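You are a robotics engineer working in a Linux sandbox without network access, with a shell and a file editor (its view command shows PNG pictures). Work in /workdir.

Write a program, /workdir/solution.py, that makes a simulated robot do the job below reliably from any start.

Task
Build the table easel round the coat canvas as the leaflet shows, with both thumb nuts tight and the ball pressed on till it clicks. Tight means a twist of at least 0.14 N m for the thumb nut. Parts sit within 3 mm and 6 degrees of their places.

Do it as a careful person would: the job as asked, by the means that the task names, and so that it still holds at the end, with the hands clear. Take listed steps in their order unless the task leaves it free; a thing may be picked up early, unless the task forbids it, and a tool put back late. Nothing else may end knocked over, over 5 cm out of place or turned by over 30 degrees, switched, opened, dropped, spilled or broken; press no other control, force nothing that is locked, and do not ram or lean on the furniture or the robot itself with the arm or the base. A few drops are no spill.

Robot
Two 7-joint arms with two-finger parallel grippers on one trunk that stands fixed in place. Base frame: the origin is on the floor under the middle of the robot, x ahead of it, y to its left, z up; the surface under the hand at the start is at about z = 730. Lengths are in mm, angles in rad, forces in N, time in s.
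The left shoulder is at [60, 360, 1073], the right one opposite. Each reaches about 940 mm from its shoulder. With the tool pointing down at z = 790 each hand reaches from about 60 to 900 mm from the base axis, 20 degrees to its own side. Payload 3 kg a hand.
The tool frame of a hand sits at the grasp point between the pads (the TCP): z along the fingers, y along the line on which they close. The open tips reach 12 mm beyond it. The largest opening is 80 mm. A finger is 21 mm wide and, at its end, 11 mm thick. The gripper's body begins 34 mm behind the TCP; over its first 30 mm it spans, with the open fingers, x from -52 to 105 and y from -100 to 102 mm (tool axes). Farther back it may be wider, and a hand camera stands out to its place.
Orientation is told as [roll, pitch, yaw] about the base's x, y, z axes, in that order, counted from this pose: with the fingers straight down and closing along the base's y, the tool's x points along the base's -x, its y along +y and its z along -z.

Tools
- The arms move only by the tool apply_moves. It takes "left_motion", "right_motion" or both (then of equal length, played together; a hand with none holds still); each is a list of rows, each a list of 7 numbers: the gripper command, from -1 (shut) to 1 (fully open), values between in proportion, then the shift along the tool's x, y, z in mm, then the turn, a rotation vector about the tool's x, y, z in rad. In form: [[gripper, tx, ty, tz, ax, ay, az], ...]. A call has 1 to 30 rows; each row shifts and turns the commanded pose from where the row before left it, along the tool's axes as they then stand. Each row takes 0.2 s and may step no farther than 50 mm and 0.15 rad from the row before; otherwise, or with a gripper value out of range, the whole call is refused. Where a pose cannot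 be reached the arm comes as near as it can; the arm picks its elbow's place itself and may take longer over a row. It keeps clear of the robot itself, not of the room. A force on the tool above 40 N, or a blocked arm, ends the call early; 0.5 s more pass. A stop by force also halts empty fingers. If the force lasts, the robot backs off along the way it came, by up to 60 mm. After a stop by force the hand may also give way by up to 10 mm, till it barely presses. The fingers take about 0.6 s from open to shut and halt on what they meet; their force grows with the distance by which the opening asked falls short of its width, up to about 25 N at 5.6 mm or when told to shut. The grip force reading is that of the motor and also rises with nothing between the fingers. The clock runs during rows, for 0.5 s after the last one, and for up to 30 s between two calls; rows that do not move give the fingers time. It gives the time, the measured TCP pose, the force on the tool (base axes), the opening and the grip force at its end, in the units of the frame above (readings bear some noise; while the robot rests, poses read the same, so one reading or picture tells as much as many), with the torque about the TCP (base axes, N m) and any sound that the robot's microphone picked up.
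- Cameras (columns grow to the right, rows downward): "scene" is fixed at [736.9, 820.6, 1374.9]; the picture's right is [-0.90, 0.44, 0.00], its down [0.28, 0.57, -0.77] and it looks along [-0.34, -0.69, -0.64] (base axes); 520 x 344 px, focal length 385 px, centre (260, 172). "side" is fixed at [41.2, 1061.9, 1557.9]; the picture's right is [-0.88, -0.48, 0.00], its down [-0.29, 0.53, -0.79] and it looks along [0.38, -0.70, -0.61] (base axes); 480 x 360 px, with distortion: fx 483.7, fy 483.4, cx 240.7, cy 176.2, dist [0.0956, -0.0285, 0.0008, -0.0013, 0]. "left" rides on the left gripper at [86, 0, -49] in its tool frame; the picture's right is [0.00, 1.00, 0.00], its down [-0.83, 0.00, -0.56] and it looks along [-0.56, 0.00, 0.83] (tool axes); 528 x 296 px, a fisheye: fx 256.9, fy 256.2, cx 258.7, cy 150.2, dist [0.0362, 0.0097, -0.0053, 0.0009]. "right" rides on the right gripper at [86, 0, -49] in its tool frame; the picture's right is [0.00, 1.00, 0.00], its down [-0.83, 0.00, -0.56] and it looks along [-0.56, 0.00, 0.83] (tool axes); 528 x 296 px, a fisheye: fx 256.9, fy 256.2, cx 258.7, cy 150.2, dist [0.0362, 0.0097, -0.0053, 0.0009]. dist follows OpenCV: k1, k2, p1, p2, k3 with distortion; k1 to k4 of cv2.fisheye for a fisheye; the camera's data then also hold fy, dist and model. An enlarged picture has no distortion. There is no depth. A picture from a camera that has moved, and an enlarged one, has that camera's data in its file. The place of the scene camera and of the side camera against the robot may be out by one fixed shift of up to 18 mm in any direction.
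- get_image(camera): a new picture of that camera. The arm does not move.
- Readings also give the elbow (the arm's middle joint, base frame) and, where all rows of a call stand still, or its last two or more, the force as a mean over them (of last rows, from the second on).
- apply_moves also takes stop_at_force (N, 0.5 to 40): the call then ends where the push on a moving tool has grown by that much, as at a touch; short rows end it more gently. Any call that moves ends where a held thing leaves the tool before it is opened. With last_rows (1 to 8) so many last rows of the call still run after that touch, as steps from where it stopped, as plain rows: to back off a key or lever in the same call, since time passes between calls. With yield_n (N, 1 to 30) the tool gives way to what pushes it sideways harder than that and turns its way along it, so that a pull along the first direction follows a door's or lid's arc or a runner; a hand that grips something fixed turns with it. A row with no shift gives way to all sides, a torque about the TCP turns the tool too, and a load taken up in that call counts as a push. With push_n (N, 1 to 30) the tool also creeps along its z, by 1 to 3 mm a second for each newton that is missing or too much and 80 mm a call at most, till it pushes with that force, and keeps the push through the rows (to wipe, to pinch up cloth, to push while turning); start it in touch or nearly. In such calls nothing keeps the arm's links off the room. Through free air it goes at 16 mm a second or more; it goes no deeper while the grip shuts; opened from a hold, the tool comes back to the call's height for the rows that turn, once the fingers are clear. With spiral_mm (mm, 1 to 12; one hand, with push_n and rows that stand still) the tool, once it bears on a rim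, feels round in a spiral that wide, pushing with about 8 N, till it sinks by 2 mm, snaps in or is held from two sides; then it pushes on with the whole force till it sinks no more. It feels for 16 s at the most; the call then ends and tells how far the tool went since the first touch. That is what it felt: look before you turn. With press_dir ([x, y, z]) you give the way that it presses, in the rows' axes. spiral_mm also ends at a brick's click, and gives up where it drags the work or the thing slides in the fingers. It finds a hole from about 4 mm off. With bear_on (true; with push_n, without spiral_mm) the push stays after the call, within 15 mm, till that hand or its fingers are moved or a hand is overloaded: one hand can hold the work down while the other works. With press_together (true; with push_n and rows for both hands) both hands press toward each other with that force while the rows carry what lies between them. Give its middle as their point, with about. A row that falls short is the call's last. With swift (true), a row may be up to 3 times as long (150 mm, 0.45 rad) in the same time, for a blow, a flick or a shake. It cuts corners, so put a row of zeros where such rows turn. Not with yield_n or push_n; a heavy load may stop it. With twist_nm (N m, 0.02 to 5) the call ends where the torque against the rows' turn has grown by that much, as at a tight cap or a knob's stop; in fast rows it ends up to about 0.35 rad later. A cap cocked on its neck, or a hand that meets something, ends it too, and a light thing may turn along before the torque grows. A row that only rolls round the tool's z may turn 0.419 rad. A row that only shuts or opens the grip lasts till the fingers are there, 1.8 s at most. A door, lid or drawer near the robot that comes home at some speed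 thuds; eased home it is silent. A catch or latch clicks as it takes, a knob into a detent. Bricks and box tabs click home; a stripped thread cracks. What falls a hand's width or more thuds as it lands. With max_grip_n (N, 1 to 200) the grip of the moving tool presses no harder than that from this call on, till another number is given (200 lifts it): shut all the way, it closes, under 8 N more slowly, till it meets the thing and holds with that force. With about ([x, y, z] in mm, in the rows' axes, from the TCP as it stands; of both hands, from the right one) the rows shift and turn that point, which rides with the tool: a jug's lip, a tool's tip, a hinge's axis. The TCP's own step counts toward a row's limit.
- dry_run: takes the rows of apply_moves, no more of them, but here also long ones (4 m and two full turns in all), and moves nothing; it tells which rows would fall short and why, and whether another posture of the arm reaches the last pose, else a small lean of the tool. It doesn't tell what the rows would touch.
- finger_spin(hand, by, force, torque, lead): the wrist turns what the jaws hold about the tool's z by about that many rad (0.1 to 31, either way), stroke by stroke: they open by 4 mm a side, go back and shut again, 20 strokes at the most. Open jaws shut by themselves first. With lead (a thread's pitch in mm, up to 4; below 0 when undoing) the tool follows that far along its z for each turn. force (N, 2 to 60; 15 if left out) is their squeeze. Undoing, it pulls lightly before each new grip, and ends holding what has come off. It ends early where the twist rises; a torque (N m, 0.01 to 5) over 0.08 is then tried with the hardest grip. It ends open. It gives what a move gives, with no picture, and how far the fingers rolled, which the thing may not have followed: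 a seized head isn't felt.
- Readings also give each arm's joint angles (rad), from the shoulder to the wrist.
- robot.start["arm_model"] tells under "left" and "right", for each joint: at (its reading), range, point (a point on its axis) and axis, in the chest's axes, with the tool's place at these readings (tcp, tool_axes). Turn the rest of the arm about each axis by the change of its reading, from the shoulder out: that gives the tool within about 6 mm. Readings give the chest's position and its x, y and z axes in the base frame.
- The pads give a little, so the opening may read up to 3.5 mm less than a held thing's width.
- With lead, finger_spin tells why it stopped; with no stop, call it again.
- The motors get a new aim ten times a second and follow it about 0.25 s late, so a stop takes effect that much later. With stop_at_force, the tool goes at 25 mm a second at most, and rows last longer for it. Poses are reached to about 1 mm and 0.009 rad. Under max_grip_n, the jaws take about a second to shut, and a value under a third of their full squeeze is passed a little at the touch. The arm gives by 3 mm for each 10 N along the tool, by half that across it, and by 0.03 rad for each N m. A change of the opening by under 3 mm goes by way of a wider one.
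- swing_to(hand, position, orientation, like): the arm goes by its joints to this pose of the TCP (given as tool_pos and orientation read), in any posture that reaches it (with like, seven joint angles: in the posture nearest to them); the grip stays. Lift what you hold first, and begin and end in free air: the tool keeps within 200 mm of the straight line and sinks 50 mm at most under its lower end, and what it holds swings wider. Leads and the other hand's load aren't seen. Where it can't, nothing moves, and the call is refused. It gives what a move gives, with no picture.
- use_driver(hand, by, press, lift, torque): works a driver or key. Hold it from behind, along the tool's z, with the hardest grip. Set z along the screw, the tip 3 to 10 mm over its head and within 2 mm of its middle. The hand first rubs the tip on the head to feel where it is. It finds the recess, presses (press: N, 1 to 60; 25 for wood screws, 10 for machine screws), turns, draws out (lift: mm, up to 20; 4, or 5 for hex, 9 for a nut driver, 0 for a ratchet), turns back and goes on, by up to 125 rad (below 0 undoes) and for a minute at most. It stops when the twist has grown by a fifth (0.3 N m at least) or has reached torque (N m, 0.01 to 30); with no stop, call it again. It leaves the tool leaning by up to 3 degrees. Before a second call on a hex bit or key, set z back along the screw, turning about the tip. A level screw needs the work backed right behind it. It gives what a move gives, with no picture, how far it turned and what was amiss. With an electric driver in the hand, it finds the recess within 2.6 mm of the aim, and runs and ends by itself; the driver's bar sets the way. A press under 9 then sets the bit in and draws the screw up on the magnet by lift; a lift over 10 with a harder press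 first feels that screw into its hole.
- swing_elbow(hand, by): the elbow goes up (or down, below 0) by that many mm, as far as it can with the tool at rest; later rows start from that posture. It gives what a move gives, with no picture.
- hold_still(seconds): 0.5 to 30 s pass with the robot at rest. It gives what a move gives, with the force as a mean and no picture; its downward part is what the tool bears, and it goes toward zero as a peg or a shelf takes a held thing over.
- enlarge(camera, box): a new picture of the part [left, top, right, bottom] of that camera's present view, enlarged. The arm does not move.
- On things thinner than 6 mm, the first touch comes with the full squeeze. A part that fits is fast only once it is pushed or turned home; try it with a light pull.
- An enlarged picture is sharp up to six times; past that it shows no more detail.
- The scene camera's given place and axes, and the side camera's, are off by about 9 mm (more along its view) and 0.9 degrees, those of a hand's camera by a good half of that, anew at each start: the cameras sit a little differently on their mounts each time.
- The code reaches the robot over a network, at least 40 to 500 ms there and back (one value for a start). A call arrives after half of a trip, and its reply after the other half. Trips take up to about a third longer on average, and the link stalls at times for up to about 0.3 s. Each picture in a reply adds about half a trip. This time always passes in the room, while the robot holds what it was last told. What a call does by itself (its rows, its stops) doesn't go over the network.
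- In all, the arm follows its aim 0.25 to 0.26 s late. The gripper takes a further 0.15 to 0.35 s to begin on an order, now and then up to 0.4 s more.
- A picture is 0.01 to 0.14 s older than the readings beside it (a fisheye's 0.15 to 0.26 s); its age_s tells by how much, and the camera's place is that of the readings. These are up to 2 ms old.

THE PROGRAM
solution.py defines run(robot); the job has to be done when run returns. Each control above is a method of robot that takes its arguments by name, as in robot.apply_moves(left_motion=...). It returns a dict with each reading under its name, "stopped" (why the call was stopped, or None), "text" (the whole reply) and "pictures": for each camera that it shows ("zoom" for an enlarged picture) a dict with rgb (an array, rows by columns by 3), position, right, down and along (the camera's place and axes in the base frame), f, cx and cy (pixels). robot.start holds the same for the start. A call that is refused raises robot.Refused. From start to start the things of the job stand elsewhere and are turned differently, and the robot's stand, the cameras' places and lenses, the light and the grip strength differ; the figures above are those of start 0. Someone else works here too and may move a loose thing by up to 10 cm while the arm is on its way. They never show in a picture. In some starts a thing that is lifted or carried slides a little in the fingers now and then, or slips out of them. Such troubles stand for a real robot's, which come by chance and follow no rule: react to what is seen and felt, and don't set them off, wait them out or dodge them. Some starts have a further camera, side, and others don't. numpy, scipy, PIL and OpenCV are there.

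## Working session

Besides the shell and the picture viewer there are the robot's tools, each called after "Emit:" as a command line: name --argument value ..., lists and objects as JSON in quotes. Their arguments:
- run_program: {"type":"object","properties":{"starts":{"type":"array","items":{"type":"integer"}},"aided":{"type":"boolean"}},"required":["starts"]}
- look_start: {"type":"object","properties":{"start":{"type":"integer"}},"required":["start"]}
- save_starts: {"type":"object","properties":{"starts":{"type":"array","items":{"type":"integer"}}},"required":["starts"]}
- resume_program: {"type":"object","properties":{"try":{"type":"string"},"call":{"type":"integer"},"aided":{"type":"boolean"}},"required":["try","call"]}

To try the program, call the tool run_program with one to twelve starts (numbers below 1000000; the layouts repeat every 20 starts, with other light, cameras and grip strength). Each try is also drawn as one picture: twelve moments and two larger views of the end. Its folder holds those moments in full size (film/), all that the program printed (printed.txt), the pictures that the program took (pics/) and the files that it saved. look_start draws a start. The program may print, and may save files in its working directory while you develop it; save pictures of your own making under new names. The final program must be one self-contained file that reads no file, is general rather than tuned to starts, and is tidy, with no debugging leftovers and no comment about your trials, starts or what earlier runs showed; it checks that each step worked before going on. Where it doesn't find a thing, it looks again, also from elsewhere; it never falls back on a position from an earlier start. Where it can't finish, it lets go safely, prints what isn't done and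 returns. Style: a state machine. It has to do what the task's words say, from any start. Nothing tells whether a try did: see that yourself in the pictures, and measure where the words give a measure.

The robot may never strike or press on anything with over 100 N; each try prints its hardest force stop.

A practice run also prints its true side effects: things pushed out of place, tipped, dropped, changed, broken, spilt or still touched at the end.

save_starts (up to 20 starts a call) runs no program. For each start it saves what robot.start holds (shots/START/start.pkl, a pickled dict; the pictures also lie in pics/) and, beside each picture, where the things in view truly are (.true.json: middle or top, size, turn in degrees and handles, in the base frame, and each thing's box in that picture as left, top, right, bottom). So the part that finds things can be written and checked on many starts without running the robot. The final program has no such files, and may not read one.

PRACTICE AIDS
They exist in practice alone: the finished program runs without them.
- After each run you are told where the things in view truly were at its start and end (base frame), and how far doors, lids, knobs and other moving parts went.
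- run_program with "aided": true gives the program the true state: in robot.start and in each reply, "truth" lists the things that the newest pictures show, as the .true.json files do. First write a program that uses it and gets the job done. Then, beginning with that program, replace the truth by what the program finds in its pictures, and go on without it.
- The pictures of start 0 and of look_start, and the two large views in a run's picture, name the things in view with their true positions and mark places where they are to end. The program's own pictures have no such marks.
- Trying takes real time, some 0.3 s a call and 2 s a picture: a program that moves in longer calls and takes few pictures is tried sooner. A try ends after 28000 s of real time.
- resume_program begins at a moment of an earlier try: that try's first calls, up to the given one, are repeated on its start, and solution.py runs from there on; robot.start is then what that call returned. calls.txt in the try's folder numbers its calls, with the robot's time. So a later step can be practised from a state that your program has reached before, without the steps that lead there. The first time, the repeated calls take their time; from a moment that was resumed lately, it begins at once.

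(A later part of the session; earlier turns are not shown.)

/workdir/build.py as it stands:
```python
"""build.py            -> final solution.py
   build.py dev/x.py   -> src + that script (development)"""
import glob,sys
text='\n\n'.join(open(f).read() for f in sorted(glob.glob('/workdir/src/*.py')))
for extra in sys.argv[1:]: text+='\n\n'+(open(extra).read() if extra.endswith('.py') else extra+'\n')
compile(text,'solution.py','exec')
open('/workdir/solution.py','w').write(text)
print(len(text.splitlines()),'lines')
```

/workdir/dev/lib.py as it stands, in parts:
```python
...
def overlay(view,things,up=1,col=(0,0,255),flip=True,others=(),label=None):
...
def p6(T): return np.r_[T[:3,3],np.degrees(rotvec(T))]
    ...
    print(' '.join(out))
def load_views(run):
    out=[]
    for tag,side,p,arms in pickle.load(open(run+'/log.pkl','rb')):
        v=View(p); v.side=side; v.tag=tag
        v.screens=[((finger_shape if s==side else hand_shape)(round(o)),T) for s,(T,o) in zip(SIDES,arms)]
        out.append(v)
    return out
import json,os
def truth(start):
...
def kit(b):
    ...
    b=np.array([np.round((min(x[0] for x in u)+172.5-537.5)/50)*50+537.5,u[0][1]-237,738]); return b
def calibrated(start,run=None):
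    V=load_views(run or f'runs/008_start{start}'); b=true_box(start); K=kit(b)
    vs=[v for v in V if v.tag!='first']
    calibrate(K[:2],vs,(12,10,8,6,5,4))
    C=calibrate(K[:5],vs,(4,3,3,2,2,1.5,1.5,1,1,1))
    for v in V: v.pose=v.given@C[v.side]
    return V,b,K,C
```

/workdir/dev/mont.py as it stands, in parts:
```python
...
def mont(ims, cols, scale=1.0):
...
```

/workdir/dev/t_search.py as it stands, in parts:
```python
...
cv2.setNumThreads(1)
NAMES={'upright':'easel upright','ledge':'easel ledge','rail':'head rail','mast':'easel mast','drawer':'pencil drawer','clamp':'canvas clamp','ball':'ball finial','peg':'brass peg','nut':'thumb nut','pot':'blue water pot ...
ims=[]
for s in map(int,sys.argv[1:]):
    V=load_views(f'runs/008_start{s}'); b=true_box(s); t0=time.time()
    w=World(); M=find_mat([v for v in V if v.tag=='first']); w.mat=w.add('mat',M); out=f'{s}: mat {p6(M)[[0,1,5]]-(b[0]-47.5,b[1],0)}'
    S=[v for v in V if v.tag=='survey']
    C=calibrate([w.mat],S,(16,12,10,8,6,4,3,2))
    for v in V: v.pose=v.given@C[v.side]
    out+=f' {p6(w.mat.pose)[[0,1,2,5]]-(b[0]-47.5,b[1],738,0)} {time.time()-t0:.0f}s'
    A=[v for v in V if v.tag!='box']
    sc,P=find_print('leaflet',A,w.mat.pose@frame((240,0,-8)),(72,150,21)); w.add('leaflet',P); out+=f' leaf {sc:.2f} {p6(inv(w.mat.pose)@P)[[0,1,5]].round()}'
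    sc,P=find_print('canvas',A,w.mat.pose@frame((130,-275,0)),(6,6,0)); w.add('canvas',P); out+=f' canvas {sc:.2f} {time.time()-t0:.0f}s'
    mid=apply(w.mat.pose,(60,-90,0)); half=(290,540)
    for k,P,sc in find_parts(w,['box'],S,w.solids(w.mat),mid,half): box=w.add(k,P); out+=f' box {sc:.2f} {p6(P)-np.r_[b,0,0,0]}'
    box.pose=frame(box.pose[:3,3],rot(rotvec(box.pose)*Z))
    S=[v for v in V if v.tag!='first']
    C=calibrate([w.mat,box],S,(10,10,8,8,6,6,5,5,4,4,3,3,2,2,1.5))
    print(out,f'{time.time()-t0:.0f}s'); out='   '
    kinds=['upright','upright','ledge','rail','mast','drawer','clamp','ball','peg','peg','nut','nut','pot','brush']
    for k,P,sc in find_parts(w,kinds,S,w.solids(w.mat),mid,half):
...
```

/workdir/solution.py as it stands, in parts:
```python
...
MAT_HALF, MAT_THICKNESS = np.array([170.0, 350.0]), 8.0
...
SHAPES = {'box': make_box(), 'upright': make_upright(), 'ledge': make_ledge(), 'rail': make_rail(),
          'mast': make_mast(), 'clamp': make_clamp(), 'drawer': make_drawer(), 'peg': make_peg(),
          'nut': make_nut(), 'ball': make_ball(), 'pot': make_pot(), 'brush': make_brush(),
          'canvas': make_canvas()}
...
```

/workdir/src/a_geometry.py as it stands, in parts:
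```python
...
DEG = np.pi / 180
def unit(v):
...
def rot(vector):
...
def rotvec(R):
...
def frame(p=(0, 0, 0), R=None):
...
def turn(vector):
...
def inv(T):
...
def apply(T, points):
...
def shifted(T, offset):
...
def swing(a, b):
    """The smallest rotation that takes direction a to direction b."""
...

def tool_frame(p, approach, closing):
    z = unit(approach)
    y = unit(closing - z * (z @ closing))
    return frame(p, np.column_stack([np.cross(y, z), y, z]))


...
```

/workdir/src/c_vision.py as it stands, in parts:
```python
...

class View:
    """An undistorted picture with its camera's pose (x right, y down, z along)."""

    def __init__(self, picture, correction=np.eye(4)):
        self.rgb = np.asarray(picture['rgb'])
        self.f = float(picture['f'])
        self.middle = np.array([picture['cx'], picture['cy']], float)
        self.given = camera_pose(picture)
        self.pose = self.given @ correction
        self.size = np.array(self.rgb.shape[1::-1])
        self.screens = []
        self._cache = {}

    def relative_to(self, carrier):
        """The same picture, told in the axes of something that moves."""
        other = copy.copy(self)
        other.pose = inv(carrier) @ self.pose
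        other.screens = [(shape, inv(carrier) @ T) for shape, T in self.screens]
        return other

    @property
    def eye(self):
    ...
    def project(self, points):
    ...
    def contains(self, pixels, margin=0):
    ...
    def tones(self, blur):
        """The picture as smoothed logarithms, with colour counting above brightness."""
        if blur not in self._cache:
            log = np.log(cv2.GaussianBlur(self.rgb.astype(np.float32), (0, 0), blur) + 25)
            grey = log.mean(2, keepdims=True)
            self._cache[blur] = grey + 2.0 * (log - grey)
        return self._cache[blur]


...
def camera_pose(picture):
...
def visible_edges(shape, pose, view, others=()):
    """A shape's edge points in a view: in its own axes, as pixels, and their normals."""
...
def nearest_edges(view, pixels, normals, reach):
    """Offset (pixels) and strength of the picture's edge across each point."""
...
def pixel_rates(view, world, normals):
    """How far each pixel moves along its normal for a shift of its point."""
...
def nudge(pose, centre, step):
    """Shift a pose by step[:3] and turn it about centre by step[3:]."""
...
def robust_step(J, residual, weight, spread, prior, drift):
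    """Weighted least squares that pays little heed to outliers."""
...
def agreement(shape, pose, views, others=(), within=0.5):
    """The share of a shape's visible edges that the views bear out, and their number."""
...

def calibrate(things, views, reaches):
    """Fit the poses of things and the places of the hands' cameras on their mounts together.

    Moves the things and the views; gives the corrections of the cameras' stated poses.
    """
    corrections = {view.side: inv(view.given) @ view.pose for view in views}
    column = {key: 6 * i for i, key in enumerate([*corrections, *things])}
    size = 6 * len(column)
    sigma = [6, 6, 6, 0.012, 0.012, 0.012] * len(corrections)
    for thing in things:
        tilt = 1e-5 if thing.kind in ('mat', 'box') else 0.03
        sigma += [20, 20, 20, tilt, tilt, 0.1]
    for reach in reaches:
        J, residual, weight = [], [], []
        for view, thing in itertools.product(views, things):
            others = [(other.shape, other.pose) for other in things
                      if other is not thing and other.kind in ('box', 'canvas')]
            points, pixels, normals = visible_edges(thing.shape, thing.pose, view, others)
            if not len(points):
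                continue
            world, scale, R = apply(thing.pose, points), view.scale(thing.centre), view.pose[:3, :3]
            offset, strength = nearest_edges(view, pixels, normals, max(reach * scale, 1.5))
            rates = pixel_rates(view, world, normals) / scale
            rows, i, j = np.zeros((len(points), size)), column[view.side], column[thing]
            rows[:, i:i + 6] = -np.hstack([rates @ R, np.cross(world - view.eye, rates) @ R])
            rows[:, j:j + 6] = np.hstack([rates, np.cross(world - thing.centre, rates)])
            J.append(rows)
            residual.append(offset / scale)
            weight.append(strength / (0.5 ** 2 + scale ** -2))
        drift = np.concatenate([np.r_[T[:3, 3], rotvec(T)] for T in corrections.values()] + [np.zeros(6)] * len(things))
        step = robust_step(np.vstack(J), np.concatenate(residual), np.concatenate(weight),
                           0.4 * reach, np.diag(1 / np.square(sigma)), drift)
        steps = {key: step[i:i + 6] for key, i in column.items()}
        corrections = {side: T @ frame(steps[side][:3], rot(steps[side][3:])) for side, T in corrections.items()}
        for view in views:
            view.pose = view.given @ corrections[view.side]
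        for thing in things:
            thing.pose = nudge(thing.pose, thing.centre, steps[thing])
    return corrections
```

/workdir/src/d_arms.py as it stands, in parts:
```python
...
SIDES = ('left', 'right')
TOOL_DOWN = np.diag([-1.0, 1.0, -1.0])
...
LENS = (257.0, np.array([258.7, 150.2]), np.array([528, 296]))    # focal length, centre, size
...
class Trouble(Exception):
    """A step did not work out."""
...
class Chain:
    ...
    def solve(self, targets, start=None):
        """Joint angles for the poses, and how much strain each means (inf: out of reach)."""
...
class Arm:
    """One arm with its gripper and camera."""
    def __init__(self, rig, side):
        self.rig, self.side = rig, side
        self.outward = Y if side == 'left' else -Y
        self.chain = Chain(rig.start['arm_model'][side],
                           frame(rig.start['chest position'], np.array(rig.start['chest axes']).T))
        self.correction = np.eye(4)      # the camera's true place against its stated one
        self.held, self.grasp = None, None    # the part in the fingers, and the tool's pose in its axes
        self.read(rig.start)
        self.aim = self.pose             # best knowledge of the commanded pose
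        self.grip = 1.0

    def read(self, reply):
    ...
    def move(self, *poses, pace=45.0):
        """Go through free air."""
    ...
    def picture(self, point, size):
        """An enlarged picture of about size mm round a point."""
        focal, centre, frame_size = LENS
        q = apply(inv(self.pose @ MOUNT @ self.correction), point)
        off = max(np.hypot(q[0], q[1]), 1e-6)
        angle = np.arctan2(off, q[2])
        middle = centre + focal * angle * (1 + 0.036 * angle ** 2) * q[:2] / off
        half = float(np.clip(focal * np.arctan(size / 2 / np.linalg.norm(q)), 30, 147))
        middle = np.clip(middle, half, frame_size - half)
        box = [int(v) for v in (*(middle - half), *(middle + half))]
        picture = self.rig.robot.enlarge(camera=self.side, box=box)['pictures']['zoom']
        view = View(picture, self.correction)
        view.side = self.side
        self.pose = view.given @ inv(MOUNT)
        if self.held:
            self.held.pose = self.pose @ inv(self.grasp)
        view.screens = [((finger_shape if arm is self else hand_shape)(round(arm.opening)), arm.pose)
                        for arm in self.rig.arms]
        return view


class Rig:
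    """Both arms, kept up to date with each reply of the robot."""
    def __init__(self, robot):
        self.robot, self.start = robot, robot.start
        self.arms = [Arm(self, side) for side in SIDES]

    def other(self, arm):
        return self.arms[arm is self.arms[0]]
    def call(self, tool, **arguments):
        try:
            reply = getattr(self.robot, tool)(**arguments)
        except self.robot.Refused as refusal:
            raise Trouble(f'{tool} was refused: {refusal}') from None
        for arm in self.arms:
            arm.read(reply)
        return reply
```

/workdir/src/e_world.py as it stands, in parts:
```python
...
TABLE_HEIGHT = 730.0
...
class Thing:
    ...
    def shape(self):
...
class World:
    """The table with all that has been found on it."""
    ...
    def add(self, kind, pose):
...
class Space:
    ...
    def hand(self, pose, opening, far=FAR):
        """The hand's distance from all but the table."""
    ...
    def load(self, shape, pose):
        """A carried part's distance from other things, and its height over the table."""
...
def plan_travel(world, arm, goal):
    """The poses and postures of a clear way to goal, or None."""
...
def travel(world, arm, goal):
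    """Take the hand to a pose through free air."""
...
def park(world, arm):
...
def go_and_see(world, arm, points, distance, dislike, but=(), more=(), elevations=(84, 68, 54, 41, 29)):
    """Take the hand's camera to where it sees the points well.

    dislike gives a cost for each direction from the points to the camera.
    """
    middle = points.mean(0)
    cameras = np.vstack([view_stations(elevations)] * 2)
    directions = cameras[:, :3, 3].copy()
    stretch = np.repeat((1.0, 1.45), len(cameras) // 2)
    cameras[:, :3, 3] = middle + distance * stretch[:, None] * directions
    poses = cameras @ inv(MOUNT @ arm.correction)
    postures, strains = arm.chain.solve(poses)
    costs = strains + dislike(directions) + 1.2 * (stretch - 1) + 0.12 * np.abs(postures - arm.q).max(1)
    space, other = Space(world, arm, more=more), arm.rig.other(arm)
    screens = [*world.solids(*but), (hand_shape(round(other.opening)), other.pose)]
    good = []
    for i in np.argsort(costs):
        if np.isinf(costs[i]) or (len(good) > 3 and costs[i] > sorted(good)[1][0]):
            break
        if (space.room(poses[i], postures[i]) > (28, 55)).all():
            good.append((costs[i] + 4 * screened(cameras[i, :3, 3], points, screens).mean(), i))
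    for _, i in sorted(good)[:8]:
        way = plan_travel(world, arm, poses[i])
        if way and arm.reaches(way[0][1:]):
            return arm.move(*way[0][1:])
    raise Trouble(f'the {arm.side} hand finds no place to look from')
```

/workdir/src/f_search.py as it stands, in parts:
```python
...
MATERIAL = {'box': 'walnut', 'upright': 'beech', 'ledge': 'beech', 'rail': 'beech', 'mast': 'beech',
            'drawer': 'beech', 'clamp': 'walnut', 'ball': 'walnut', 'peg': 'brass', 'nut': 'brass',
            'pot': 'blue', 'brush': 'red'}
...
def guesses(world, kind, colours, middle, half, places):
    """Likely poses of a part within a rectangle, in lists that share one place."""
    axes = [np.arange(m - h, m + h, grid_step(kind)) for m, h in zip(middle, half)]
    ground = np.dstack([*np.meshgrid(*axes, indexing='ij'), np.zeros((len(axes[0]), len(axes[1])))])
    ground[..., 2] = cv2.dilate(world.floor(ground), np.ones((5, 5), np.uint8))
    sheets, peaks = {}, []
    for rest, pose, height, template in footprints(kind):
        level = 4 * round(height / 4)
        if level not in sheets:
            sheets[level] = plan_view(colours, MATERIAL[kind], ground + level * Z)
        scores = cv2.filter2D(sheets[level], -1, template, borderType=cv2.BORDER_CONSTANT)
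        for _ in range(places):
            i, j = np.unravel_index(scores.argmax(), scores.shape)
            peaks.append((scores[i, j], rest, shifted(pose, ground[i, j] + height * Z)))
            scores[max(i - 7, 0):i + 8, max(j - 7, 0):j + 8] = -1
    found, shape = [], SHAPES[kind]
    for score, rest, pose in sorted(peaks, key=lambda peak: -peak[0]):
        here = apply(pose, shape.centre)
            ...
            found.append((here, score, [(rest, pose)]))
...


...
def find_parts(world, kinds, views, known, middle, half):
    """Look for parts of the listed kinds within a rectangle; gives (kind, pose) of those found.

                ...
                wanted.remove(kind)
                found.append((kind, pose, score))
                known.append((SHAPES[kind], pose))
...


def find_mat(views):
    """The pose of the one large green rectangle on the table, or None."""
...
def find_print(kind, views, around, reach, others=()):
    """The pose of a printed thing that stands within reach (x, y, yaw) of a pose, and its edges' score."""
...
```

```bash
cd /workdir && python3 - <<'E'
exec(open('dev/lib.py').read())
from scipy.optimize import least_squares
for s in (4,0,6,1,8):
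    V,b,K,C=calibrated(s); K=kit(b)
    for side in SIDES:
        vs=[v for v in V if v.side==side and v.tag!='first']
        def proj(v,P,x):
            q=apply(inv(v.given@frame(x[:3],rot(x[3:6]*DEG))),P); n=q[:,:2]/q[:,2:]
            r2=(n**2).sum(1,keepdims=True)
            return v.f*(n*(1+x[6]/100+x[9]/100*r2+np.array([1,-1])*x[10]/100)+x[7:9]/257)+v.middle
        res=[]
        for free in ([],[6],[6,7,8],[6,7,8,9,10]):
            x=np.r_[p6(C[side]),np.zeros(5)]; idx=list(range(6))+free
            for r in (4,3,2,2):
                D=[]
                for v in vs:
                    for k in K[:6]:
                        p,px,n=visible_edges(k.shape,k.pose,v,[(o.shape,o.pose) for o in K if o is not k and o.kind in('box','canvas')])
                        if k.kind=='mat': m=p[:,2]==0; p,px,n=p[m],px[m],n[m]
                        if len(p):
                            P=apply(k.pose,p); q=proj(v,P,x); o,w=nearest_edges(v,q,n,r); D.append((v,P,q+n*o[:,None],n,np.sqrt(w)))
                def f(y):
                    z=x.copy(); z[idx]=y
                    return np.concatenate([((proj(v,P,z)-q)*n).sum(1)*w for v,P,q,n,w in D])
                R=least_squares(f,x[idx],loss='cauchy',f_scale=0.6); x[idx]=R.x
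            res.append(f'{R.cost/len(R.fun)*1000:.0f} {x[6:6+len(free)]}')
        print(s,side[0],' | '.join(res))
E
```

```text
4 l 163 [] | 161 [0.26] | 155 [ 0.09 -0.15  2.04] | 148 [ 0.01 -0.43  0.85  0.07 -0.23]
4 r 152 [] | 153 [-0.58] | 150 [-0.48 -0.2   1.69] | 152 [-0.49 -1.19  2.16 -0.34  0.03]
0 l 160 [] | 154 [-0.69] | 154 [-0.59 -0.99 -0.44] | 151 [-0.47 -0.22  0.11 -0.42 -0.02]
0 r 148 [] | 148 [-0.44] | 148 [-0.4   0.09  0.07] | 147 [-0.3  -0.63  0.32 -0.29 -0.03]
6 l 169 [] | 167 [-0.54] | 169 [-0.62 -0.4   1.37] | 167 [-0.61 -0.72  1.51 -0.02  0.13]
6 r 143 [] | 139 [1.08] | 138 [ 0.4  -1.1  -0.75] | 139 [ 0.26 -2.03 -0.95 -0.32 -0.05]
1 l 115 [] | 115 [-0.09] | 115 [-0.06 -0.35 -0.19] | 114 [-0.03 -0.25 -0.12 -0.09 -0.03]
1 r 131 [] | 129 [-0.41] | 128 [-0.3   0.29  0.42] | 128 [-0.48 -0.77  0.93 -0.28  0.09]
8 l 131 [] | 132 [0.13] | 128 [ 0.27 -1.16 -0.83] | 127 [ 0.31 -1.09 -0.83 -0.01 -0.05]
8 r 144 [] | 144 [0.14] | 143 [-0.04 -0.33 -1.02] | 141 [ 0.18 -0.26 -1.12 -0.1  -0.09]
```

```bash
cd /workdir && python3 - <<'E'
s=open('src/c_vision.py').read()
s=s.replace('''class View:
    """An undistorted picture with its camera's pose (x right, y down, z along)."""

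    def __init__(self, picture, correction=np.eye(4)):
        self.rgb = np.asarray(picture['rgb'])
        self.f = float(picture['f'])
        self.middle = np.array([picture['cx'], picture['cy']], float)
        self.given = camera_pose(picture)
        self.pose = self.given @ correction
        self.size = np.array(self.rgb.shape[1::-1])
        self.screens = []
        self._cache = {}
''','''class Camera:
    """How a hand's camera differs from what the robot states of it."""

    def __init__(self):
        self.offset, self.stretch = np.eye(4), 0.0


class View:
    """An undistorted picture with its camera's pose (x right, y down, z along)."""

    def __init__(self, picture, camera):
        self.rgb, self.camera = np.asarray(picture['rgb']), camera
        self.middle = np.array([picture['cx'], picture['cy']], float)
        self.given, self.given_f = camera_pose(picture), float(picture['f'])
        self.size = np.array(self.rgb.shape[1::-1])
        self.screens = []
        self._cache = {}
        self.correct()

    def correct(self):
        self.pose, self.f = self.given @ self.camera.offset, self.given_f * (1 + self.camera.stretch)
''')
s=s.replace("self._cache[blur] = grey + 2.0 * (log - grey)","self._cache[blur] = (grey + 2.0 * (log - grey))")
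s=s.replace("self._cache[blur] = (grey + 2.0 * (log - grey))","self._cache[blur] = grey + 2.0 * (log - grey)")
s=s[:s.index('def calibrate(')]+'''def calibrate(things, views, reaches):
    """Fit the poses of things and the errors of the cameras together."""
    cameras = list(dict.fromkeys(view.camera for view in views))
    column = {key: 7 * i for i, key in enumerate([*cameras, *things])}
    sigma = [6, 6, 6, 0.012, 0.012, 0.012, 0.003] * len(cameras)
    for thing in things:
        tilt = 1e-5 if thing.kind in ('mat', 'box') else 0.03
        sigma += [20, 20, 20, tilt, tilt, 0.1, 1]
    for reach in reaches:
        J, residual, weight = [], [], []
        for view, thing in itertools.product(views, things):
            others = [(other.shape, other.pose) for other in things
                      if other is not thing and other.kind in ('box', 'canvas')]
            points, pixels, normals = visible_edges(thing.shape, thing.pose, view, others)
            if not len(points):
                continue
            world, scale, R = apply(thing.pose, points), view.scale(thing.centre), view.pose[:3, :3]
            offset, strength = nearest_edges(view, pixels, normals, max(reach * scale, 1.5))
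            rates = pixel_rates(view, world, normals) / scale
            rows, i, j = np.zeros((len(points), len(sigma))), column[view.camera], column[thing]
            rows[:, i:i + 6] = -np.hstack([rates @ R, np.cross(world - view.eye, rates) @ R])
            rows[:, i + 6] = ((pixels - view.middle) * normals).sum(1) / scale
            rows[:, j:j + 6] = np.hstack([rates, np.cross(world - thing.centre, rates)])
            J.append(rows)
            residual.append(offset / scale)
            weight.append(strength / (0.5 ** 2 + scale ** -2))
        drift = np.concatenate([np.r_[c.offset[:3, 3], rotvec(c.offset), c.stretch] for c in cameras]
                               + [np.zeros(7 * len(things))])
        step = robust_step(np.vstack(J), np.concatenate(residual), np.concatenate(weight),
                           0.4 * reach, np.diag(1 / np.square(sigma)), drift)
        steps = dict(zip(column, step.reshape(-1, 7)))
        for camera in cameras:
            camera.offset = camera.offset @ frame(steps[camera][:3], rot(steps[camera][3:6]))
            camera.stretch += steps[camera][6]
        for view in views:
            view.correct()
        for thing in things:
            thing.pose = nudge(thing.pose, thing.centre, steps[thing][:6])
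'''
open('src/c_vision.py','w').write(s)
s=open('src/d_arms.py').read()
s=s.replace("        self.correction = np.eye(4)      # the camera's true place against its stated one\n","        self.camera = Camera()\n")
s=s.replace("MOUNT @ self.correction","MOUNT @ self.camera.offset")
s=s.replace("""        view = View(picture, self.correction)
        view.side = self.side
""","""        view = View(picture, self.camera)
""")
s=s.replace("""        focal, centre, frame_size = LENS
""","""        self.rig.come_to_rest()
        focal, centre, frame_size = LENS
""")
s=s.replace("""        self.arms = [Arm(self, side) for side in SIDES]
""","""        self.arms = [Arm(self, side) for side in SIDES]
        self.resting = True
""")
s=s.replace("""            arm.read(reply)
        return reply
""","""            arm.read(reply)
        self.resting = tool == 'hold_still'
        return reply

    def come_to_rest(self):
        \"\"\"Pictures are older than their readings, so the arms must have stood for a moment.\"\"\"
        if not self.resting:
            self.call('hold_still', seconds=0.6)
""")
open('src/d_arms.py','w').write(s)
s=open('src/e_world.py').read()
s=s.replace("MOUNT @ arm.correction","MOUNT @ arm.camera.offset")
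open('src/e_world.py','w').write(s)
s=open('src/f_search.py').read()
s=s.replace("found.append((kind, pose, score))","found.append((kind, pose))")
open('src/f_search.py','w').write(s)
E
cat > src/g_scout.py <<'E'
# ---------------------------------------------------------------------------
# Looking about with the hands' cameras
# ---------------------------------------------------------------------------

LOOSE = ('upright', 'upright', 'peg', 'peg', 'ledge', 'rail', 'nut', 'nut', 'mast', 'clamp', 'ball',
         'drawer', 'pot', 'brush')
CANVAS_STAND = frame((130, -275, 0))                   # on the mat
# Where the cameras stand over the mat, for each hand.
STATIONS = (((-240, 170), (-10, 170), (-130, -40)), ((-240, -300), (-10, -310), (-130, -140)))


def direction(azimuth, elevation):
    """From a thing toward a viewer; azimuth 0 is the robot's side of it (degrees)."""
    a, e = azimuth * DEG, elevation * DEG
    return np.array([-np.cos(a) * np.cos(e), np.sin(a) * np.cos(e), np.sin(e)])


def outline_points(thing):
    return apply(thing.pose, thing.shape.cloud[::1 + len(thing.shape.cloud) // 40])


class Scout:
    """Finds the things on the table and keeps their poses up to date."""

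    def __init__(self, rig, world):
        self.rig, self.world = rig, world
        self.box = None
        self.sweeps = 0

    def take_turn(self, arm):
        """Send the other arm out of the way."""
        park(self.world, self.rig.other(arm))
        return arm

    def nearer_arm(self, point):
        return min(self.rig.arms, key=lambda arm: np.linalg.norm(arm.chain.points[1] - point))

    def first_look(self):
        """Find the mat from high up."""
        world, views = self.world, []
        for arm in self.rig.arms:
            arm.move(shifted(arm.pose, 60 * Z))
        for ahead, aside in ((400, 260), (500, 340), (300, 200)):
            for arm in self.rig.arms[::-1]:
                travel(world, arm, frame((ahead, 0, TABLE_HEIGHT + 500) + aside * arm.outward, TOOL_DOWN)
                       @ turn(0.1 * Y))
            for arm, y in itertools.product(self.rig.arms, (-260, 260)):
                views.append(arm.picture(arm.pose[:3, 3] * (1, 1, 0) + (220, y, TABLE_HEIGHT), 900))
            pose = find_mat(views)
            if pose is not None:
                world.mat = world.add('mat', pose)
                world.add('room', pose)
                return views
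        raise Trouble('the work mat is not in sight')

    def sweep(self):
        """Pictures of the whole table, from other places each time."""
        views, phase = [], 2.4 * self.sweeps
        stray = 70 * min(self.sweeps, 1) * np.array([np.cos(phase), np.sin(phase)])
        self.sweeps += 1
        for arm, stations in zip(self.rig.arms, STATIONS):
            self.take_turn(arm)
            for station in stations:
                pose = frame(apply(self.world.mat.pose, (*(station + stray), 400)) + 86 * X, TOOL_DOWN) @ turn(0.12 * Y)
                inward = unit((arm.chain.points[1] - pose[:3, 3]) * (1, 1, 0))
                choices = [shifted(pose, d * inward) for d in range(0, 400, 15)]
                pose = choices[np.argmin(np.maximum(arm.chain.solve(np.array(choices))[1], 1.0))]
                if plan_travel(self.world, arm, pose):
                    travel(self.world, arm, pose)
                    views += [arm.picture(pose[:3, 3] + (50, y, -400), 470) for y in (-170, 170)]
        return views

    def table_area(self):
        return apply(self.world.mat.pose, (70, -110, 0)), (300, 560)

    def find_fixed(self, views):
        """The leaflet, the canvas and the box."""
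        world, mat = self.world, self.world.mat.pose
        leaflet = find_print('leaflet', views, mat @ frame((240, 0, -MAT_THICKNESS)), (72, 150, 21))[1]
        canvas = self.find_canvas(views, mat @ CANVAS_STAND)
        known = [(SHAPES['leaflet'], leaflet)] + [(SHAPES['canvas'], canvas)] * (canvas is not None)
        found = find_parts(world, ['box'], views, known, *self.table_area())
        if canvas is None or not found:
            return False
        world.add('leaflet', leaflet)
        world.add('canvas', canvas)
        self.box = world.add('box', level(found[0][1]))
        return True

    @staticmethod
    def find_canvas(views, expected):
        for reach in ((6, 6, 0), (126, 126, 45)):
            score, pose = find_print('canvas', views, expected, reach)
            if score > 0.5:
                return pose
        return None

    def box_views(self, arm):
        """Pictures of the box from all round, which tell how the camera sits on the hand."""
        views = []
        for azimuth, elevation in ((-60, 50), (0, 30), (60, 50), (0, 84)):
            wish = direction(azimuth, elevation)
            go_and_see(self.world, arm, outline_points(self.box), 270,
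                       lambda directions: 3 * np.linalg.norm(directions - wish, axis=1), but=[self.box])
            views.append(arm.picture(self.box.centre, 290))
        return views

    def survey(self):
        """Find everything, and calibrate the cameras on it."""
        world = self.world
        first, views = self.first_look(), []
        for _ in range(3):
            views += self.sweep()
            calibrate([world.mat], views, (16, 12, 10, 8, 6, 4, 3, 2))
            for view in first:
                view.correct()
            if self.find_fixed(views + first):
                break
        else:
            raise Trouble('the box or the canvas is not in sight')
        for arm in self.rig.arms[::-1]:
            views += self.box_views(self.take_turn(arm))
        calibrate([world.mat, self.box], views, (10, 8, 6, 5, 4, 3, 3, 2, 2, 1.5))
        found = dict(enumerate(find_parts(world, LOOSE, views, self.known(), *self.table_area())))
        parts = [world.add(kind, pose) for kind, pose in found.values()]
        sturdy = [part for part in parts if MATERIAL[part.kind] == 'beech']
        calibrate([world.mat, self.box, *sturdy], views, (3, 2, 2, 1.5, 1, 1))
        return views

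    def known(self, *but):
        """The solids that hide or explain parts of a picture."""
        return [(thing.shape, thing.pose) for thing in self.world.things
                if thing not in but and thing.kind not in ('mat', 'room')]

    def look_round(self, arm, thing, count, size, distance):
        """Pictures of a thing from well separated directions."""
        views, points = [], outline_points(thing)

        def dislike(directions):
            cost = 0.4 * np.abs(directions[:, 2] - (0.9 if views else 0.62))
            for view in views:
                cost = cost + 5 * np.maximum(directions @ unit(view.eye - thing.centre) - 0.62, 0)
            return cost

        for _ in range(count):
            go_and_see(self.world, arm, points, distance, dislike, but=[thing], elevations=(84, 68, 54, 41))
            views.append(arm.picture(thing.centre, size))
        return views
E
cat >> src/a_geometry.py <<'E'
E
python3 - <<'E'
s=open('/workdir/src/a_geometry.py').read()
s=s.replace('''def tool_frame(''','''def level(T):
    """The nearest pose whose z points straight up."""
    return frame(T[:3, 3], swing(T[:3, 2], Z) @ T[:3, :3])


def tool_frame(''')
open('/workdir/src/a_geometry.py','w').write(s)
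s=open('/workdir/src/f_search.py').read()
s=s.replace("level = 4 * round(height / 4)","lift = 4 * round(height / 4)").replace("if level not in sheets","if lift not in sheets").replace("sheets[level]","sheets[lift]").replace("ground + level * Z","ground + lift * Z")
open('/workdir/src/f_search.py','w').write(s)
E
cat > dev/collect.py <<'E'
import pickle,json,re,os,time
def dumpv(v): return dict(rgb=v.rgb,f=v.given_f,cx=v.middle[0],cy=v.middle[1],position=v.given[:3,3],right=v.given[:3,0],down=v.given[:3,1],along=v.given[:3,2])
def run(robot):
    cv2.setNumThreads(1)
    rig=Rig(robot); world=World(); log=[]; sc=Scout(rig,world)
    tag=['survey']; orig=Arm.picture
    def pic(arm,p,size):
        v=orig(arm,p,size); log.append((tag[0],arm.side,dumpv(v),[(a.pose,a.opening) for a in rig.arms])); return v
    Arm.picture=pic
    try:
        sc.survey()
        parts=[t for t in world.things if t.kind in('peg','nut','ball','pot','clamp','rail','drawer')]
        for i,t in sorted(enumerate(parts),key=lambda t:-t[1].centre[1]):
            tag[0]=f'{t.kind}{i}'
            arm=sc.take_turn(sc.nearer_arm(t.centre))
            try: sc.look_round(arm,t,2,2*t.shape.radius+50,max(170,2.6*t.shape.radius))
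            except Trouble as e: print(tag,e)
    finally:
        pickle.dump(log,open('log.pkl','wb'))
        pickle.dump(([(t.kind,t.pose) for t in world.things],[(a.camera.offset,a.camera.stretch) for a in rig.arms]),open('world.pkl','wb'))
E
python3 build.py dev/collect.py; python3 -m pyflakes solution.py 2>&1 | head
```

```text
1563 lines
python3.13: No module named pyflakes
```

Emit:
run_program --starts '[4,7,10,13,14]'

```text
start 4: the program ran to its end; ended at 226 s after 144 calls; force stops 0; side effects: none; picture: runs/009_start4/film.png
truly, at the start (base frame, mm): easel upright middle [515.0, 317.0, 753.0], turned 108.0 degrees; brass peg middle [534.0, -48.0, 744.0], turned -114.0 degrees; easel upright middle [567.0, 317.0, 753.0], turned 108.0 degrees; brass peg middle [440.0, -237.0, 750.0], turned 45.0 degrees; easel ledge middle [641.0, 294.0, 746.0], turned -80.0 degrees; head rail middle [715.0, 315.0, 747.0], turned -90.0 degrees; easel mast middle [775.0, 316.0, 755.0], turned 154.0 degrees; coat canvas middle [770.0, -195.0, 813.0], turned -90.0 degrees; canvas clamp middle [828.0, -253.0, 742.0], turned 136.0 degrees; pencil drawer middle [506.0, 19.0, 749.0], turned 98.0 degrees; blue water pot middle [647.0, -129.0, 753.0], turned 25.0 degrees; short red brush middle [693.0, -145.0, 751.0], turned -180.0 degrees; thumb nut middle [605.0, -321.0, 737.0], turned -148.0 degrees; thumb nut middle [578.0, -247.0, 745.0], turned 30.0 degrees; ball finial middle [683.0, -246.0, 750.0], turned 91.0 degrees; easel box middle [687.0, 80.0, 770.0], turned -90.0 degrees
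truly, at the end (base frame, mm): easel upright middle [515.0, 317.0, 753.0], turned 108.0 degrees; brass peg middle [534.0, -48.0, 744.0], turned -114.0 degrees; easel upright middle [567.0, 317.0, 753.0], turned 108.0 degrees; brass peg middle [440.0, -237.0, 750.0], turned 45.0 degrees; easel ledge middle [641.0, 294.0, 746.0], turned -80.0 degrees; head rail middle [715.0, 315.0, 747.0], turned -90.0 degrees; easel mast middle [775.0, 316.0, 755.0], turned 154.0 degrees; coat canvas middle [770.0, -195.0, 813.0], turned -90.0 degrees; canvas clamp middle [828.0, -253.0, 742.0], turned 136.0 degrees; pencil drawer middle [506.0, 19.0, 749.0], turned 98.0 degrees; blue water pot middle [647.0, -129.0, 753.0], turned 25.0 degrees; short red brush middle [693.0, -145.0, 751.0], turned -180.0 degrees; thumb nut middle [605.0, -321.0, 737.0], turned -148.0 degrees; thumb nut middle [578.0, -247.0, 745.0], turned 30.0 degrees; ball finial middle [683.0, -246.0, 750.0], turned 91.0 degrees; easel work mat middle [640.0, 80.0, 744.0], turned -90.0 degrees

start 7: the program ran to its end; ended at 217 s after 144 calls; force stops 0; side effects: none; picture: runs/009_start7/film.png
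truly, at the start (base frame, mm): easel upright middle [515.0, 367.0, 753.0], turned 107.0 degrees; brass peg middle [462.0, -256.0, 750.0], turned -177.0 degrees; easel upright middle [567.0, 367.0, 753.0], turned 107.0 degrees; brass peg middle [522.0, -269.0, 750.0], turned 30.0 degrees; easel ledge middle [713.0, 439.0, 746.0], turned -80.0 degrees; head rail middle [516.0, 164.0, 747.0], turned 93.0 degrees; easel mast middle [775.0, 366.0, 755.0], turned 156.0 degrees; coat canvas middle [770.0, -145.0, 813.0], turned -90.0 degrees; canvas clamp middle [658.0, 268.0, 746.0], turned -102.0 degrees; pencil drawer middle [563.0, -25.0, 749.0], turned -90.0 degrees; blue water pot middle [473.0, -180.0, 753.0], turned 29.0 degrees; short red brush middle [693.0, -95.0, 751.0], turned -180.0 degrees; thumb nut middle [848.0, -150.0, 737.0], turned 58.0 degrees; thumb nut middle [674.0, -279.0, 737.0], turned -88.0 degrees; ball finial middle [603.0, -91.0, 750.0], turned 134.0 degrees; easel box middle [687.0, 130.0, 770.0], turned -90.0 degrees
truly, at the end (base frame, mm): easel upright middle [515.0, 367.0, 753.0], turned 107.0 degrees; brass peg middle [462.0, -256.0, 750.0], turned -177.0 degrees; easel upright middle [567.0, 367.0, 753.0], turned 107.0 degrees; brass peg middle [522.0, -269.0, 750.0], turned 30.0 degrees; easel ledge middle [713.0, 439.0, 746.0], turned -80.0 degrees; head rail middle [516.0, 164.0, 747.0], turned 93.0 degrees; easel mast middle [775.0, 366.0, 755.0], turned 156.0 degrees; coat canvas middle [770.0, -145.0, 813.0], turned -90.0 degrees; canvas clamp middle [658.0, 268.0, 746.0], turned -102.0 degrees; pencil drawer middle [563.0, -25.0, 749.0], turned -90.0 degrees; blue water pot middle [473.0, -180.0, 753.0], turned 29.0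 degrees; short red brush middle [693.0, -95.0, 751.0], turned -180.0 degrees; thumb nut middle [848.0, -150.0, 737.0], turned 58.0 degrees; thumb nut middle [674.0, -279.0, 737.0], turned -88.0 degrees; ball finial middle [603.0, -91.0, 750.0], turned 134.0 degrees; easel work mat middle [640.0, 130.0, 744.0], turned -90.0 degrees

start 10: the program ran to its end; ended at 219 s after 135 calls; force stops 0; side effects: none; picture: runs/009_start10/film.png
truly, at the start (base frame, mm): easel upright middle [515.0, 317.0, 753.0], turned 109.0 degrees; brass peg middle [458.0, -32.0, 750.0], turned 29.0 degrees; easel upright middle [567.0, 317.0, 753.0], turned 109.0 degrees; brass peg middle [808.0, -232.0, 744.0], turned -76.0 degrees; easel ledge middle [628.0, 372.0, 746.0], turned 87.0 degrees; head rail middle [705.0, 258.0, 747.0], turned 104.0 degrees; easel mast middle [775.0, 316.0, 755.0], turned 156.0 degrees; coat canvas middle [770.0, -195.0, 813.0], turned -90.0 degrees; canvas clamp middle [573.0, 156.0, 746.0], turned -176.0 degrees; pencil drawer middle [637.0, -313.0, 746.0], turned -34.0 degrees; blue water pot middle [513.0, 106.0, 753.0], turned -78.0 degrees; short red brush middle [693.0, -145.0, 751.0], turned -180.0 degrees; thumb nut middle [560.0, -157.0, 745.0], turned -132.0 degrees; thumb nut middle [528.0, -279.0, 739.0], turned 1.0 degrees; ball finial middle [483.0, -303.0, 742.0], turned 94.0 degrees; easel box middle [688.0, 80.0, 770.0], turned -90.0 degrees
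truly, at the end (base frame, mm): easel upright middle [515.0, 317.0, 753.0], turned 109.0 degrees; brass peg middle [458.0, -32.0, 750.0], turned 29.0 degrees; easel upright middle [567.0, 317.0, 753.0], turned 109.0 degrees; brass peg middle [808.0, -232.0, 744.0], turned -76.0 degrees; easel ledge middle [628.0, 372.0, 746.0], turned 87.0 degrees; head rail middle [705.0, 258.0, 747.0], turned 104.0 degrees; easel mast middle [775.0, 316.0, 755.0], turned 156.0 degrees; coat canvas middle [770.0, -195.0, 813.0], turned -90.0 degrees; canvas clamp middle [573.0, 156.0, 746.0], turned -176.0 degrees; pencil drawer middle [637.0, -313.0, 746.0], turned -34.0 degrees; blue water pot middle [513.0, 106.0, 753.0], turned -78.0 degrees; short red brush middle [693.0, -145.0, 751.0], turned -180.0 degrees; thumb nut middle [560.0, -157.0, 745.0], turned -132.0 degrees; thumb nut middle [528.0, -279.0, 739.0], turned 1.0 degrees; ball finial middle [483.0, -303.0, 742.0], turned 94.0 degrees; easel work mat middle [640.0, 80.0, 744.0], turned -90.0 degrees

start 13: the program ran to its end; ended at 202 s after 142 calls; force stops 0; side effects: none; picture: runs/009_start13/film.png
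truly, at the start (base frame, mm): easel upright middle [465.0, 217.0, 753.0], turned 107.0 degrees; brass peg middle [666.0, -381.0, 750.0], turned -32.0 degrees; easel upright middle [517.0, 217.0, 753.0], turned 107.0 degrees; brass peg middle [463.0, -59.0, 744.0], turned 50.0 degrees; easel ledge middle [587.0, 215.0, 746.0], turned -90.0 degrees; head rail middle [659.0, 171.0, 747.0], turned 76.0 degrees; easel mast middle [725.0, 216.0, 755.0], turned 157.0 degrees; coat canvas middle [720.0, -295.0, 813.0], turned -90.0 degrees; canvas clamp middle [581.0, -368.0, 746.0], turned 128.0 degrees; pencil drawer middle [480.0, 34.0, 749.0], turned 140.0 degrees; blue water pot middle [487.0, -159.0, 753.0], turned 41.0 degrees; short red brush middle [643.0, -245.0, 751.0], turned -180.0 degrees; thumb nut middle [492.0, -383.0, 741.0], turned 2.0 degrees; thumb nut middle [540.0, -441.0, 737.0], turned -74.0 degrees; ball finial middle [567.0, -167.0, 750.0], turned -28.0 degrees; easel box middle [638.0, -20.0, 770.0], turned -90.0 degrees
truly, at the end (base frame, mm): easel upright middle [465.0, 217.0, 753.0], turned 107.0 degrees; brass peg middle [666.0, -381.0, 750.0], turned -32.0 degrees; easel upright middle [517.0, 217.0, 753.0], turned 107.0 degrees; brass peg middle [463.0, -59.0, 744.0], turned 50.0 degrees; easel ledge middle [587.0, 215.0, 746.0], turned -90.0 degrees; head rail middle [659.0, 171.0, 747.0], turned 76.0 degrees; easel mast middle [725.0, 216.0, 755.0], turned 157.0 degrees; coat canvas middle [720.0, -295.0, 813.0], turned -90.0 degrees; canvas clamp middle [581.0, -368.0, 746.0], turned 128.0 degrees; pencil drawer middle [480.0, 34.0, 749.0], turned 140.0 degrees; blue water pot middle [487.0, -159.0, 753.0], turned 41.0 degrees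; short red brush middle [643.0, -245.0, 751.0], turned -180.0 degrees; thumb nut middle [492.0, -383.0, 741.0], turned 2.0 degrees; thumb nut middle [540.0, -441.0, 737.0], turned -74.0 degrees; ball finial middle [567.0, -167.0, 750.0], turned -28.0 degrees

start 14: the program ran to its end; ended at 225 s after 136 calls; force stops 0; side effects: none; picture: runs/009_start14/film.png
truly, at the start (base frame, mm): easel upright middle [465.0, 317.0, 753.0], turned 109.0 degrees; brass peg middle [750.0, -244.0, 744.0], turned -75.0 degrees; easel upright middle [517.0, 317.0, 753.0], turned 109.0 degrees; brass peg middle [499.0, -12.0, 744.0], turned -63.0 degrees; easel ledge middle [587.0, 315.0, 746.0], turned -90.0 degrees; head rail middle [642.0, 416.0, 747.0], turned 92.0 degrees; easel mast middle [725.0, 316.0, 755.0], turned 154.0 degrees; coat canvas middle [720.0, -195.0, 813.0], turned -90.0 degrees; canvas clamp middle [440.0, -259.0, 743.0], turned -23.0 degrees; pencil drawer middle [513.0, -75.0, 749.0], turned -90.0 degrees; blue water pot middle [403.0, -38.0, 749.0], turned -33.0 degrees; short red brush middle [643.0, -145.0, 751.0], turned -180.0 degrees; thumb nut middle [603.0, -278.0, 740.0], turned -25.0 degrees; thumb nut middle [673.0, -213.0, 745.0], turned -12.0 degrees; ball finial middle [486.0, 36.0, 750.0], turned -123.0 degrees; easel box middle [638.0, 80.0, 770.0], turned -90.0 degrees
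truly, at the end (base frame, mm): easel upright middle [465.0, 317.0, 753.0], turned 109.0 degrees; brass peg middle [750.0, -244.0, 744.0], turned -75.0 degrees; easel upright middle [517.0, 317.0, 753.0], turned 109.0 degrees; brass peg middle [499.0, -12.0, 744.0], turned -63.0 degrees; easel ledge middle [587.0, 315.0, 746.0], turned -90.0 degrees; head rail middle [642.0, 416.0, 747.0], turned 92.0 degrees; easel mast middle [725.0, 316.0, 755.0], turned 154.0 degrees; coat canvas middle [720.0, -195.0, 813.0], turned -90.0 degrees; canvas clamp middle [440.0, -259.0, 743.0], turned -23.0 degrees; pencil drawer middle [513.0, -75.0, 749.0], turned -90.0 degrees; blue water pot middle [403.0, -38.0, 749.0], turned -33.0 degrees; short red brush middle [643.0, -145.0, 751.0], turned -180.0 degrees; thumb nut middle [603.0, -278.0, 740.0], turned -25.0 degrees; thumb nut middle [673.0, -213.0, 745.0], turned -12.0 degrees; ball finial middle [486.0, 36.0, 750.0], turned -123.0 degrees; easel work mat middle [590.0, 80.0, 744.0], turned -90.0 degrees
```

```bash
cd /workdir && python3 - <<'E'
s=open('dev/lib.py').read()
a=s.index('def load_views'); b=s.index('import json,os')
s=s[:a]+'''NAMES={'upright':'easel upright','ledge':'easel ledge','rail':'head rail','mast':'easel mast','drawer':'pencil drawer','clamp':'canvas clamp','ball':'ball finial','peg':'brass peg','nut':'thumb nut','pot':'blue water pot','brush':'short red brush','box':'easel box','canvas':'coat canvas'}
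def load_world(run):
    T,C=pickle.load(open(run+'/world.pkl','rb')); w=World()
    for k,P in T: w.add(k,P)
    w.mat=w.things[0]; cams={}
    for s,(o,st) in zip(SIDES,C): cams[s]=Camera(); cams[s].offset=o; cams[s].stretch=st
    return w,cams
def load_views(run,cams=None):
    out=[]; cams=cams or {s:Camera() for s in SIDES}
    for tag,side,p,arms in pickle.load(open(run+'/log.pkl','rb')):
        v=View(p,cams[side]); v.side=side; v.tag=tag
        v.screens=[((finger_shape if s==side else hand_shape)(round(o)),T) for s,(T,o) in zip(SIDES,arms)]
        out.append(v)
    return out
def vs_truth(s,kind,P):
    c=apply(P,SHAPES[kind].centre)
    t=min([t for t in truth(s) if t['name']==NAMES[kind]],key=lambda t:np.linalg.norm(t['centre']-c))
    return c-t['centre'],np.degrees(np.arccos((P[:3,:3]@(Y if kind=='brush' else Z))[2])),t['tilt']
'''+s[b:s.index('def calibrated')]
open('dev/lib.py','w').write(s)
E
cat > dev/t_close.py <<'E'
exec(open('/workdir/dev/lib.py').read())
cv2.setNumThreads(1); ims=[]
for s in map(int,sys.argv[1:]):
    run=f'runs/009_start{s}'; w,cams=load_world(run); V=load_views(run,cams); sc=Scout(None,w)
    E=np.array([vs_truth(s,t.kind,t.pose)[0] for t in w.things if t.kind in NAMES])
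    print(s,len(E),'median',np.median(E,0),'sd',1.48*np.median(np.abs(E-np.median(E,0)),0),'max',np.abs(E).max(0),[round(c.stretch*100,2) for c in cams.values()])
    parts=[t for t in w.things if t.kind in('peg','nut','ball','pot','clamp','rail','drawer')]; out='  '
    for i,t in enumerate(parts):
        vs=[v for v in V if v.tag==f'{t.kind}{i}']; t0=time.time()
        F=find_parts(w,[t.kind],vs,sc.known(t),t.centre,(t.shape.radius+30,)*2)
        if not F: out+=f' {t.kind} NONE;'; ims+=[overlay(v,[(t.shape,t.pose)],label='none') for v in vs]; continue
        P=F[0][1]; e,a,b=vs_truth(s,t.kind,P)
        out+=f' {t.kind} {e.round(1)} {a:.0f}/{b} {agreement(t.shape,P,vs)[0]:.2f} {time.time()-t0:.0f}s;'
        if abs(a-b)>4 or np.abs(e).max()>1.5: ims+=[overlay(v,[(t.shape,P)],label=f'{s} {a:.0f}/{b}') for v in vs]
    print(out)
if ims: cv2.imwrite(f'view/c{sys.argv[1]}.png',mont([i[94:434,94:434] for i in ims],6,0.9))
E
python3 dev/t_close.py 4 7 10 & python3 dev/t_close.py 13 14 > /tmp/b.txt; wait; cat /tmp/b.txt
```

```text
4 16 median [-0.49 -0.49 -0.3 ] sd [0.42 0.28 0.78] max [2.37 2.41 3.89] [np.float64(0.17), np.float64(-0.23)]
   drawer [ 5.6  0.7 -1.2] 0/0 0.74 2s; rail [-0.5 -0.1 -0.7] 1/0 0.94 1s; clamp [-0.5 -1.1  5.6] 178/2 0.59 1s; pot [ 0.8 -1.6  0.1] 2/0 0.75 1s; nut [-0.2 -1.1 -1.3] 3/0 0.79 1s; peg [-0.8 -0.9 -1. ] 0/0 0.90 2s; peg [-1.1 -1.   0. ] 90/90 0.83 2s; nut [-0.8 -1.4  0.1] 2/0 0.79 2s; ball [-0.2 -1.3 -0.2] 3/0 0.83 3s;
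7 16 median [-0.52  0.58 -0.08] sd [0.36 0.46 0.87] max [1.68 4.45 1.98] [np.float64(0.09), np.float64(-0.25)]
   drawer [-0.2  0.8  0. ] 0/0 0.82 1s; rail [-0.1 -0.  -0.3] 1/0 0.82 1s; clamp [ 0.4 -0.   0. ] 9/8 0.85 1s; pot [-0.3  1.1  0.4] 2/0 0.78 1s; nut [-0.8  0.6  0.3] 2/0 0.78 1s; nut [-0.1  0.1  0. ] 2/0 0.79 1s; ball [-0.1  1.   0.2] 8/0 0.87 1s; peg [-0.1  0.7  0. ] 0/0 0.88 0s; peg [-0.3  0.6 -0.5] 0/0 0.90 0s;
10 15 median [-0.34  0.76 -0.53] sd [0.41 0.5  0.47] max [1.21 1.87 2.84] [np.float64(0.01), np.float64(-0.03)]
   drawer [ 6.3 12.2  0.1] 4/5 0.80 2s; rail [ 0.3  0.1 -1.6] 0/0 0.88 1s; clamp [ 0.5  0.4 -1. ] 8/8 0.93 1s; pot [ 0.1  1.6 -0.9] 1/0 0.71 1s; nut [-0.9  0.5 -0.5] 17/15 0.83 1s; nut [-0.4  1.  -0. ] 3/0 0.83 1s; peg [-0.7  0.8 -0.5] 0/0 0.91 0s; ball [-0.8  0.3 -0.5] 162/161 0.71 1s;
13 16 median [-0.5  -0.11 -0.37] sd [0.41 0.36 0.43] max [ 0.95 24.16  2.58] [np.float64(-0.01), np.float64(-0.2)]
   drawer [-0.3  1.3 -1. ] 0/0 0.85 2s; rail [ 0.1  0.3 -0.8] 0/0 0.91 1s; clamp [-0.8 -0.6  0.4] 8/8 0.82 1s; pot [ 0.1 -1.2 -0.6] 0/0 0.72 1s; nut [-0.6 -1.  -0.1] 2/0 0.86 1s; nut [-1.1 -0.3  0.7] 90/90 0.82 2s; peg [-0.5 -0.8  0.5] 90/90 0.87 2s; peg [-1.  -0.3 -0.4] 0/0 0.87 2s; ball [-0.7 -0.6 -0.2] 0/0 0.87 3s;
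14 15 median [-0.57 -0.62 -0.62] sd [0.4  0.26 0.73] max [4.26 2.17 5.08] [np.float64(0.12), np.float64(0.19)]
   drawer [-0.6 -0.7 -1.3] 0/0 0.85 1s; rail [-0.5 -0.1 -1. ] 1/0 0.87 1s; clamp [-0.5 -0.8 -1.4] 1/0 0.90 1s; pot [-0.9 -1.  -0.9] 15/16 0.76 1s; nut [-0.1 -1.1 -0.4] 43/45 0.75 1s; nut [ 0.4 -1.  -1.5] 3/0 0.79 1s; peg [-0.4 -0.6 -0.3] 91/90 0.90 0s; ball [-0.6 -0.   0.2] 4/0 0.86 1s;
```

```bash
cd /workdir && python3 - <<'E'
exec(open('dev/lib.py').read())
ims=[cv2.imread('view/c4.png')]
row=[]
for s,p in ((10,(808,-232,744)),(14,(750,-244,744))):
    run=f'runs/009_start{s}'; w,cams=load_world(run); V=[v for v in load_views(run,cams) if v.tag=='survey'][4:]
    p=np.array(p,float)
    for v in V:
        px=v.project(p)
        if v.contains(px,5):
            r=45*v.scale(p); im=cv2.getRectSubPix(v.rgb[:,:,::-1].copy(),(int(2*r),int(2*r)),tuple(px)); row.append(cv2.resize(im,(200,200))[::-1,::-1])
ims.append(mont(row,9))
cv2.imwrite('view/a.png',np.vstack([cv2.copyMakeBorder(i,0,0,0,1840-i.shape[1],0) for i in ims]))
E
```

```text
(no output)
```

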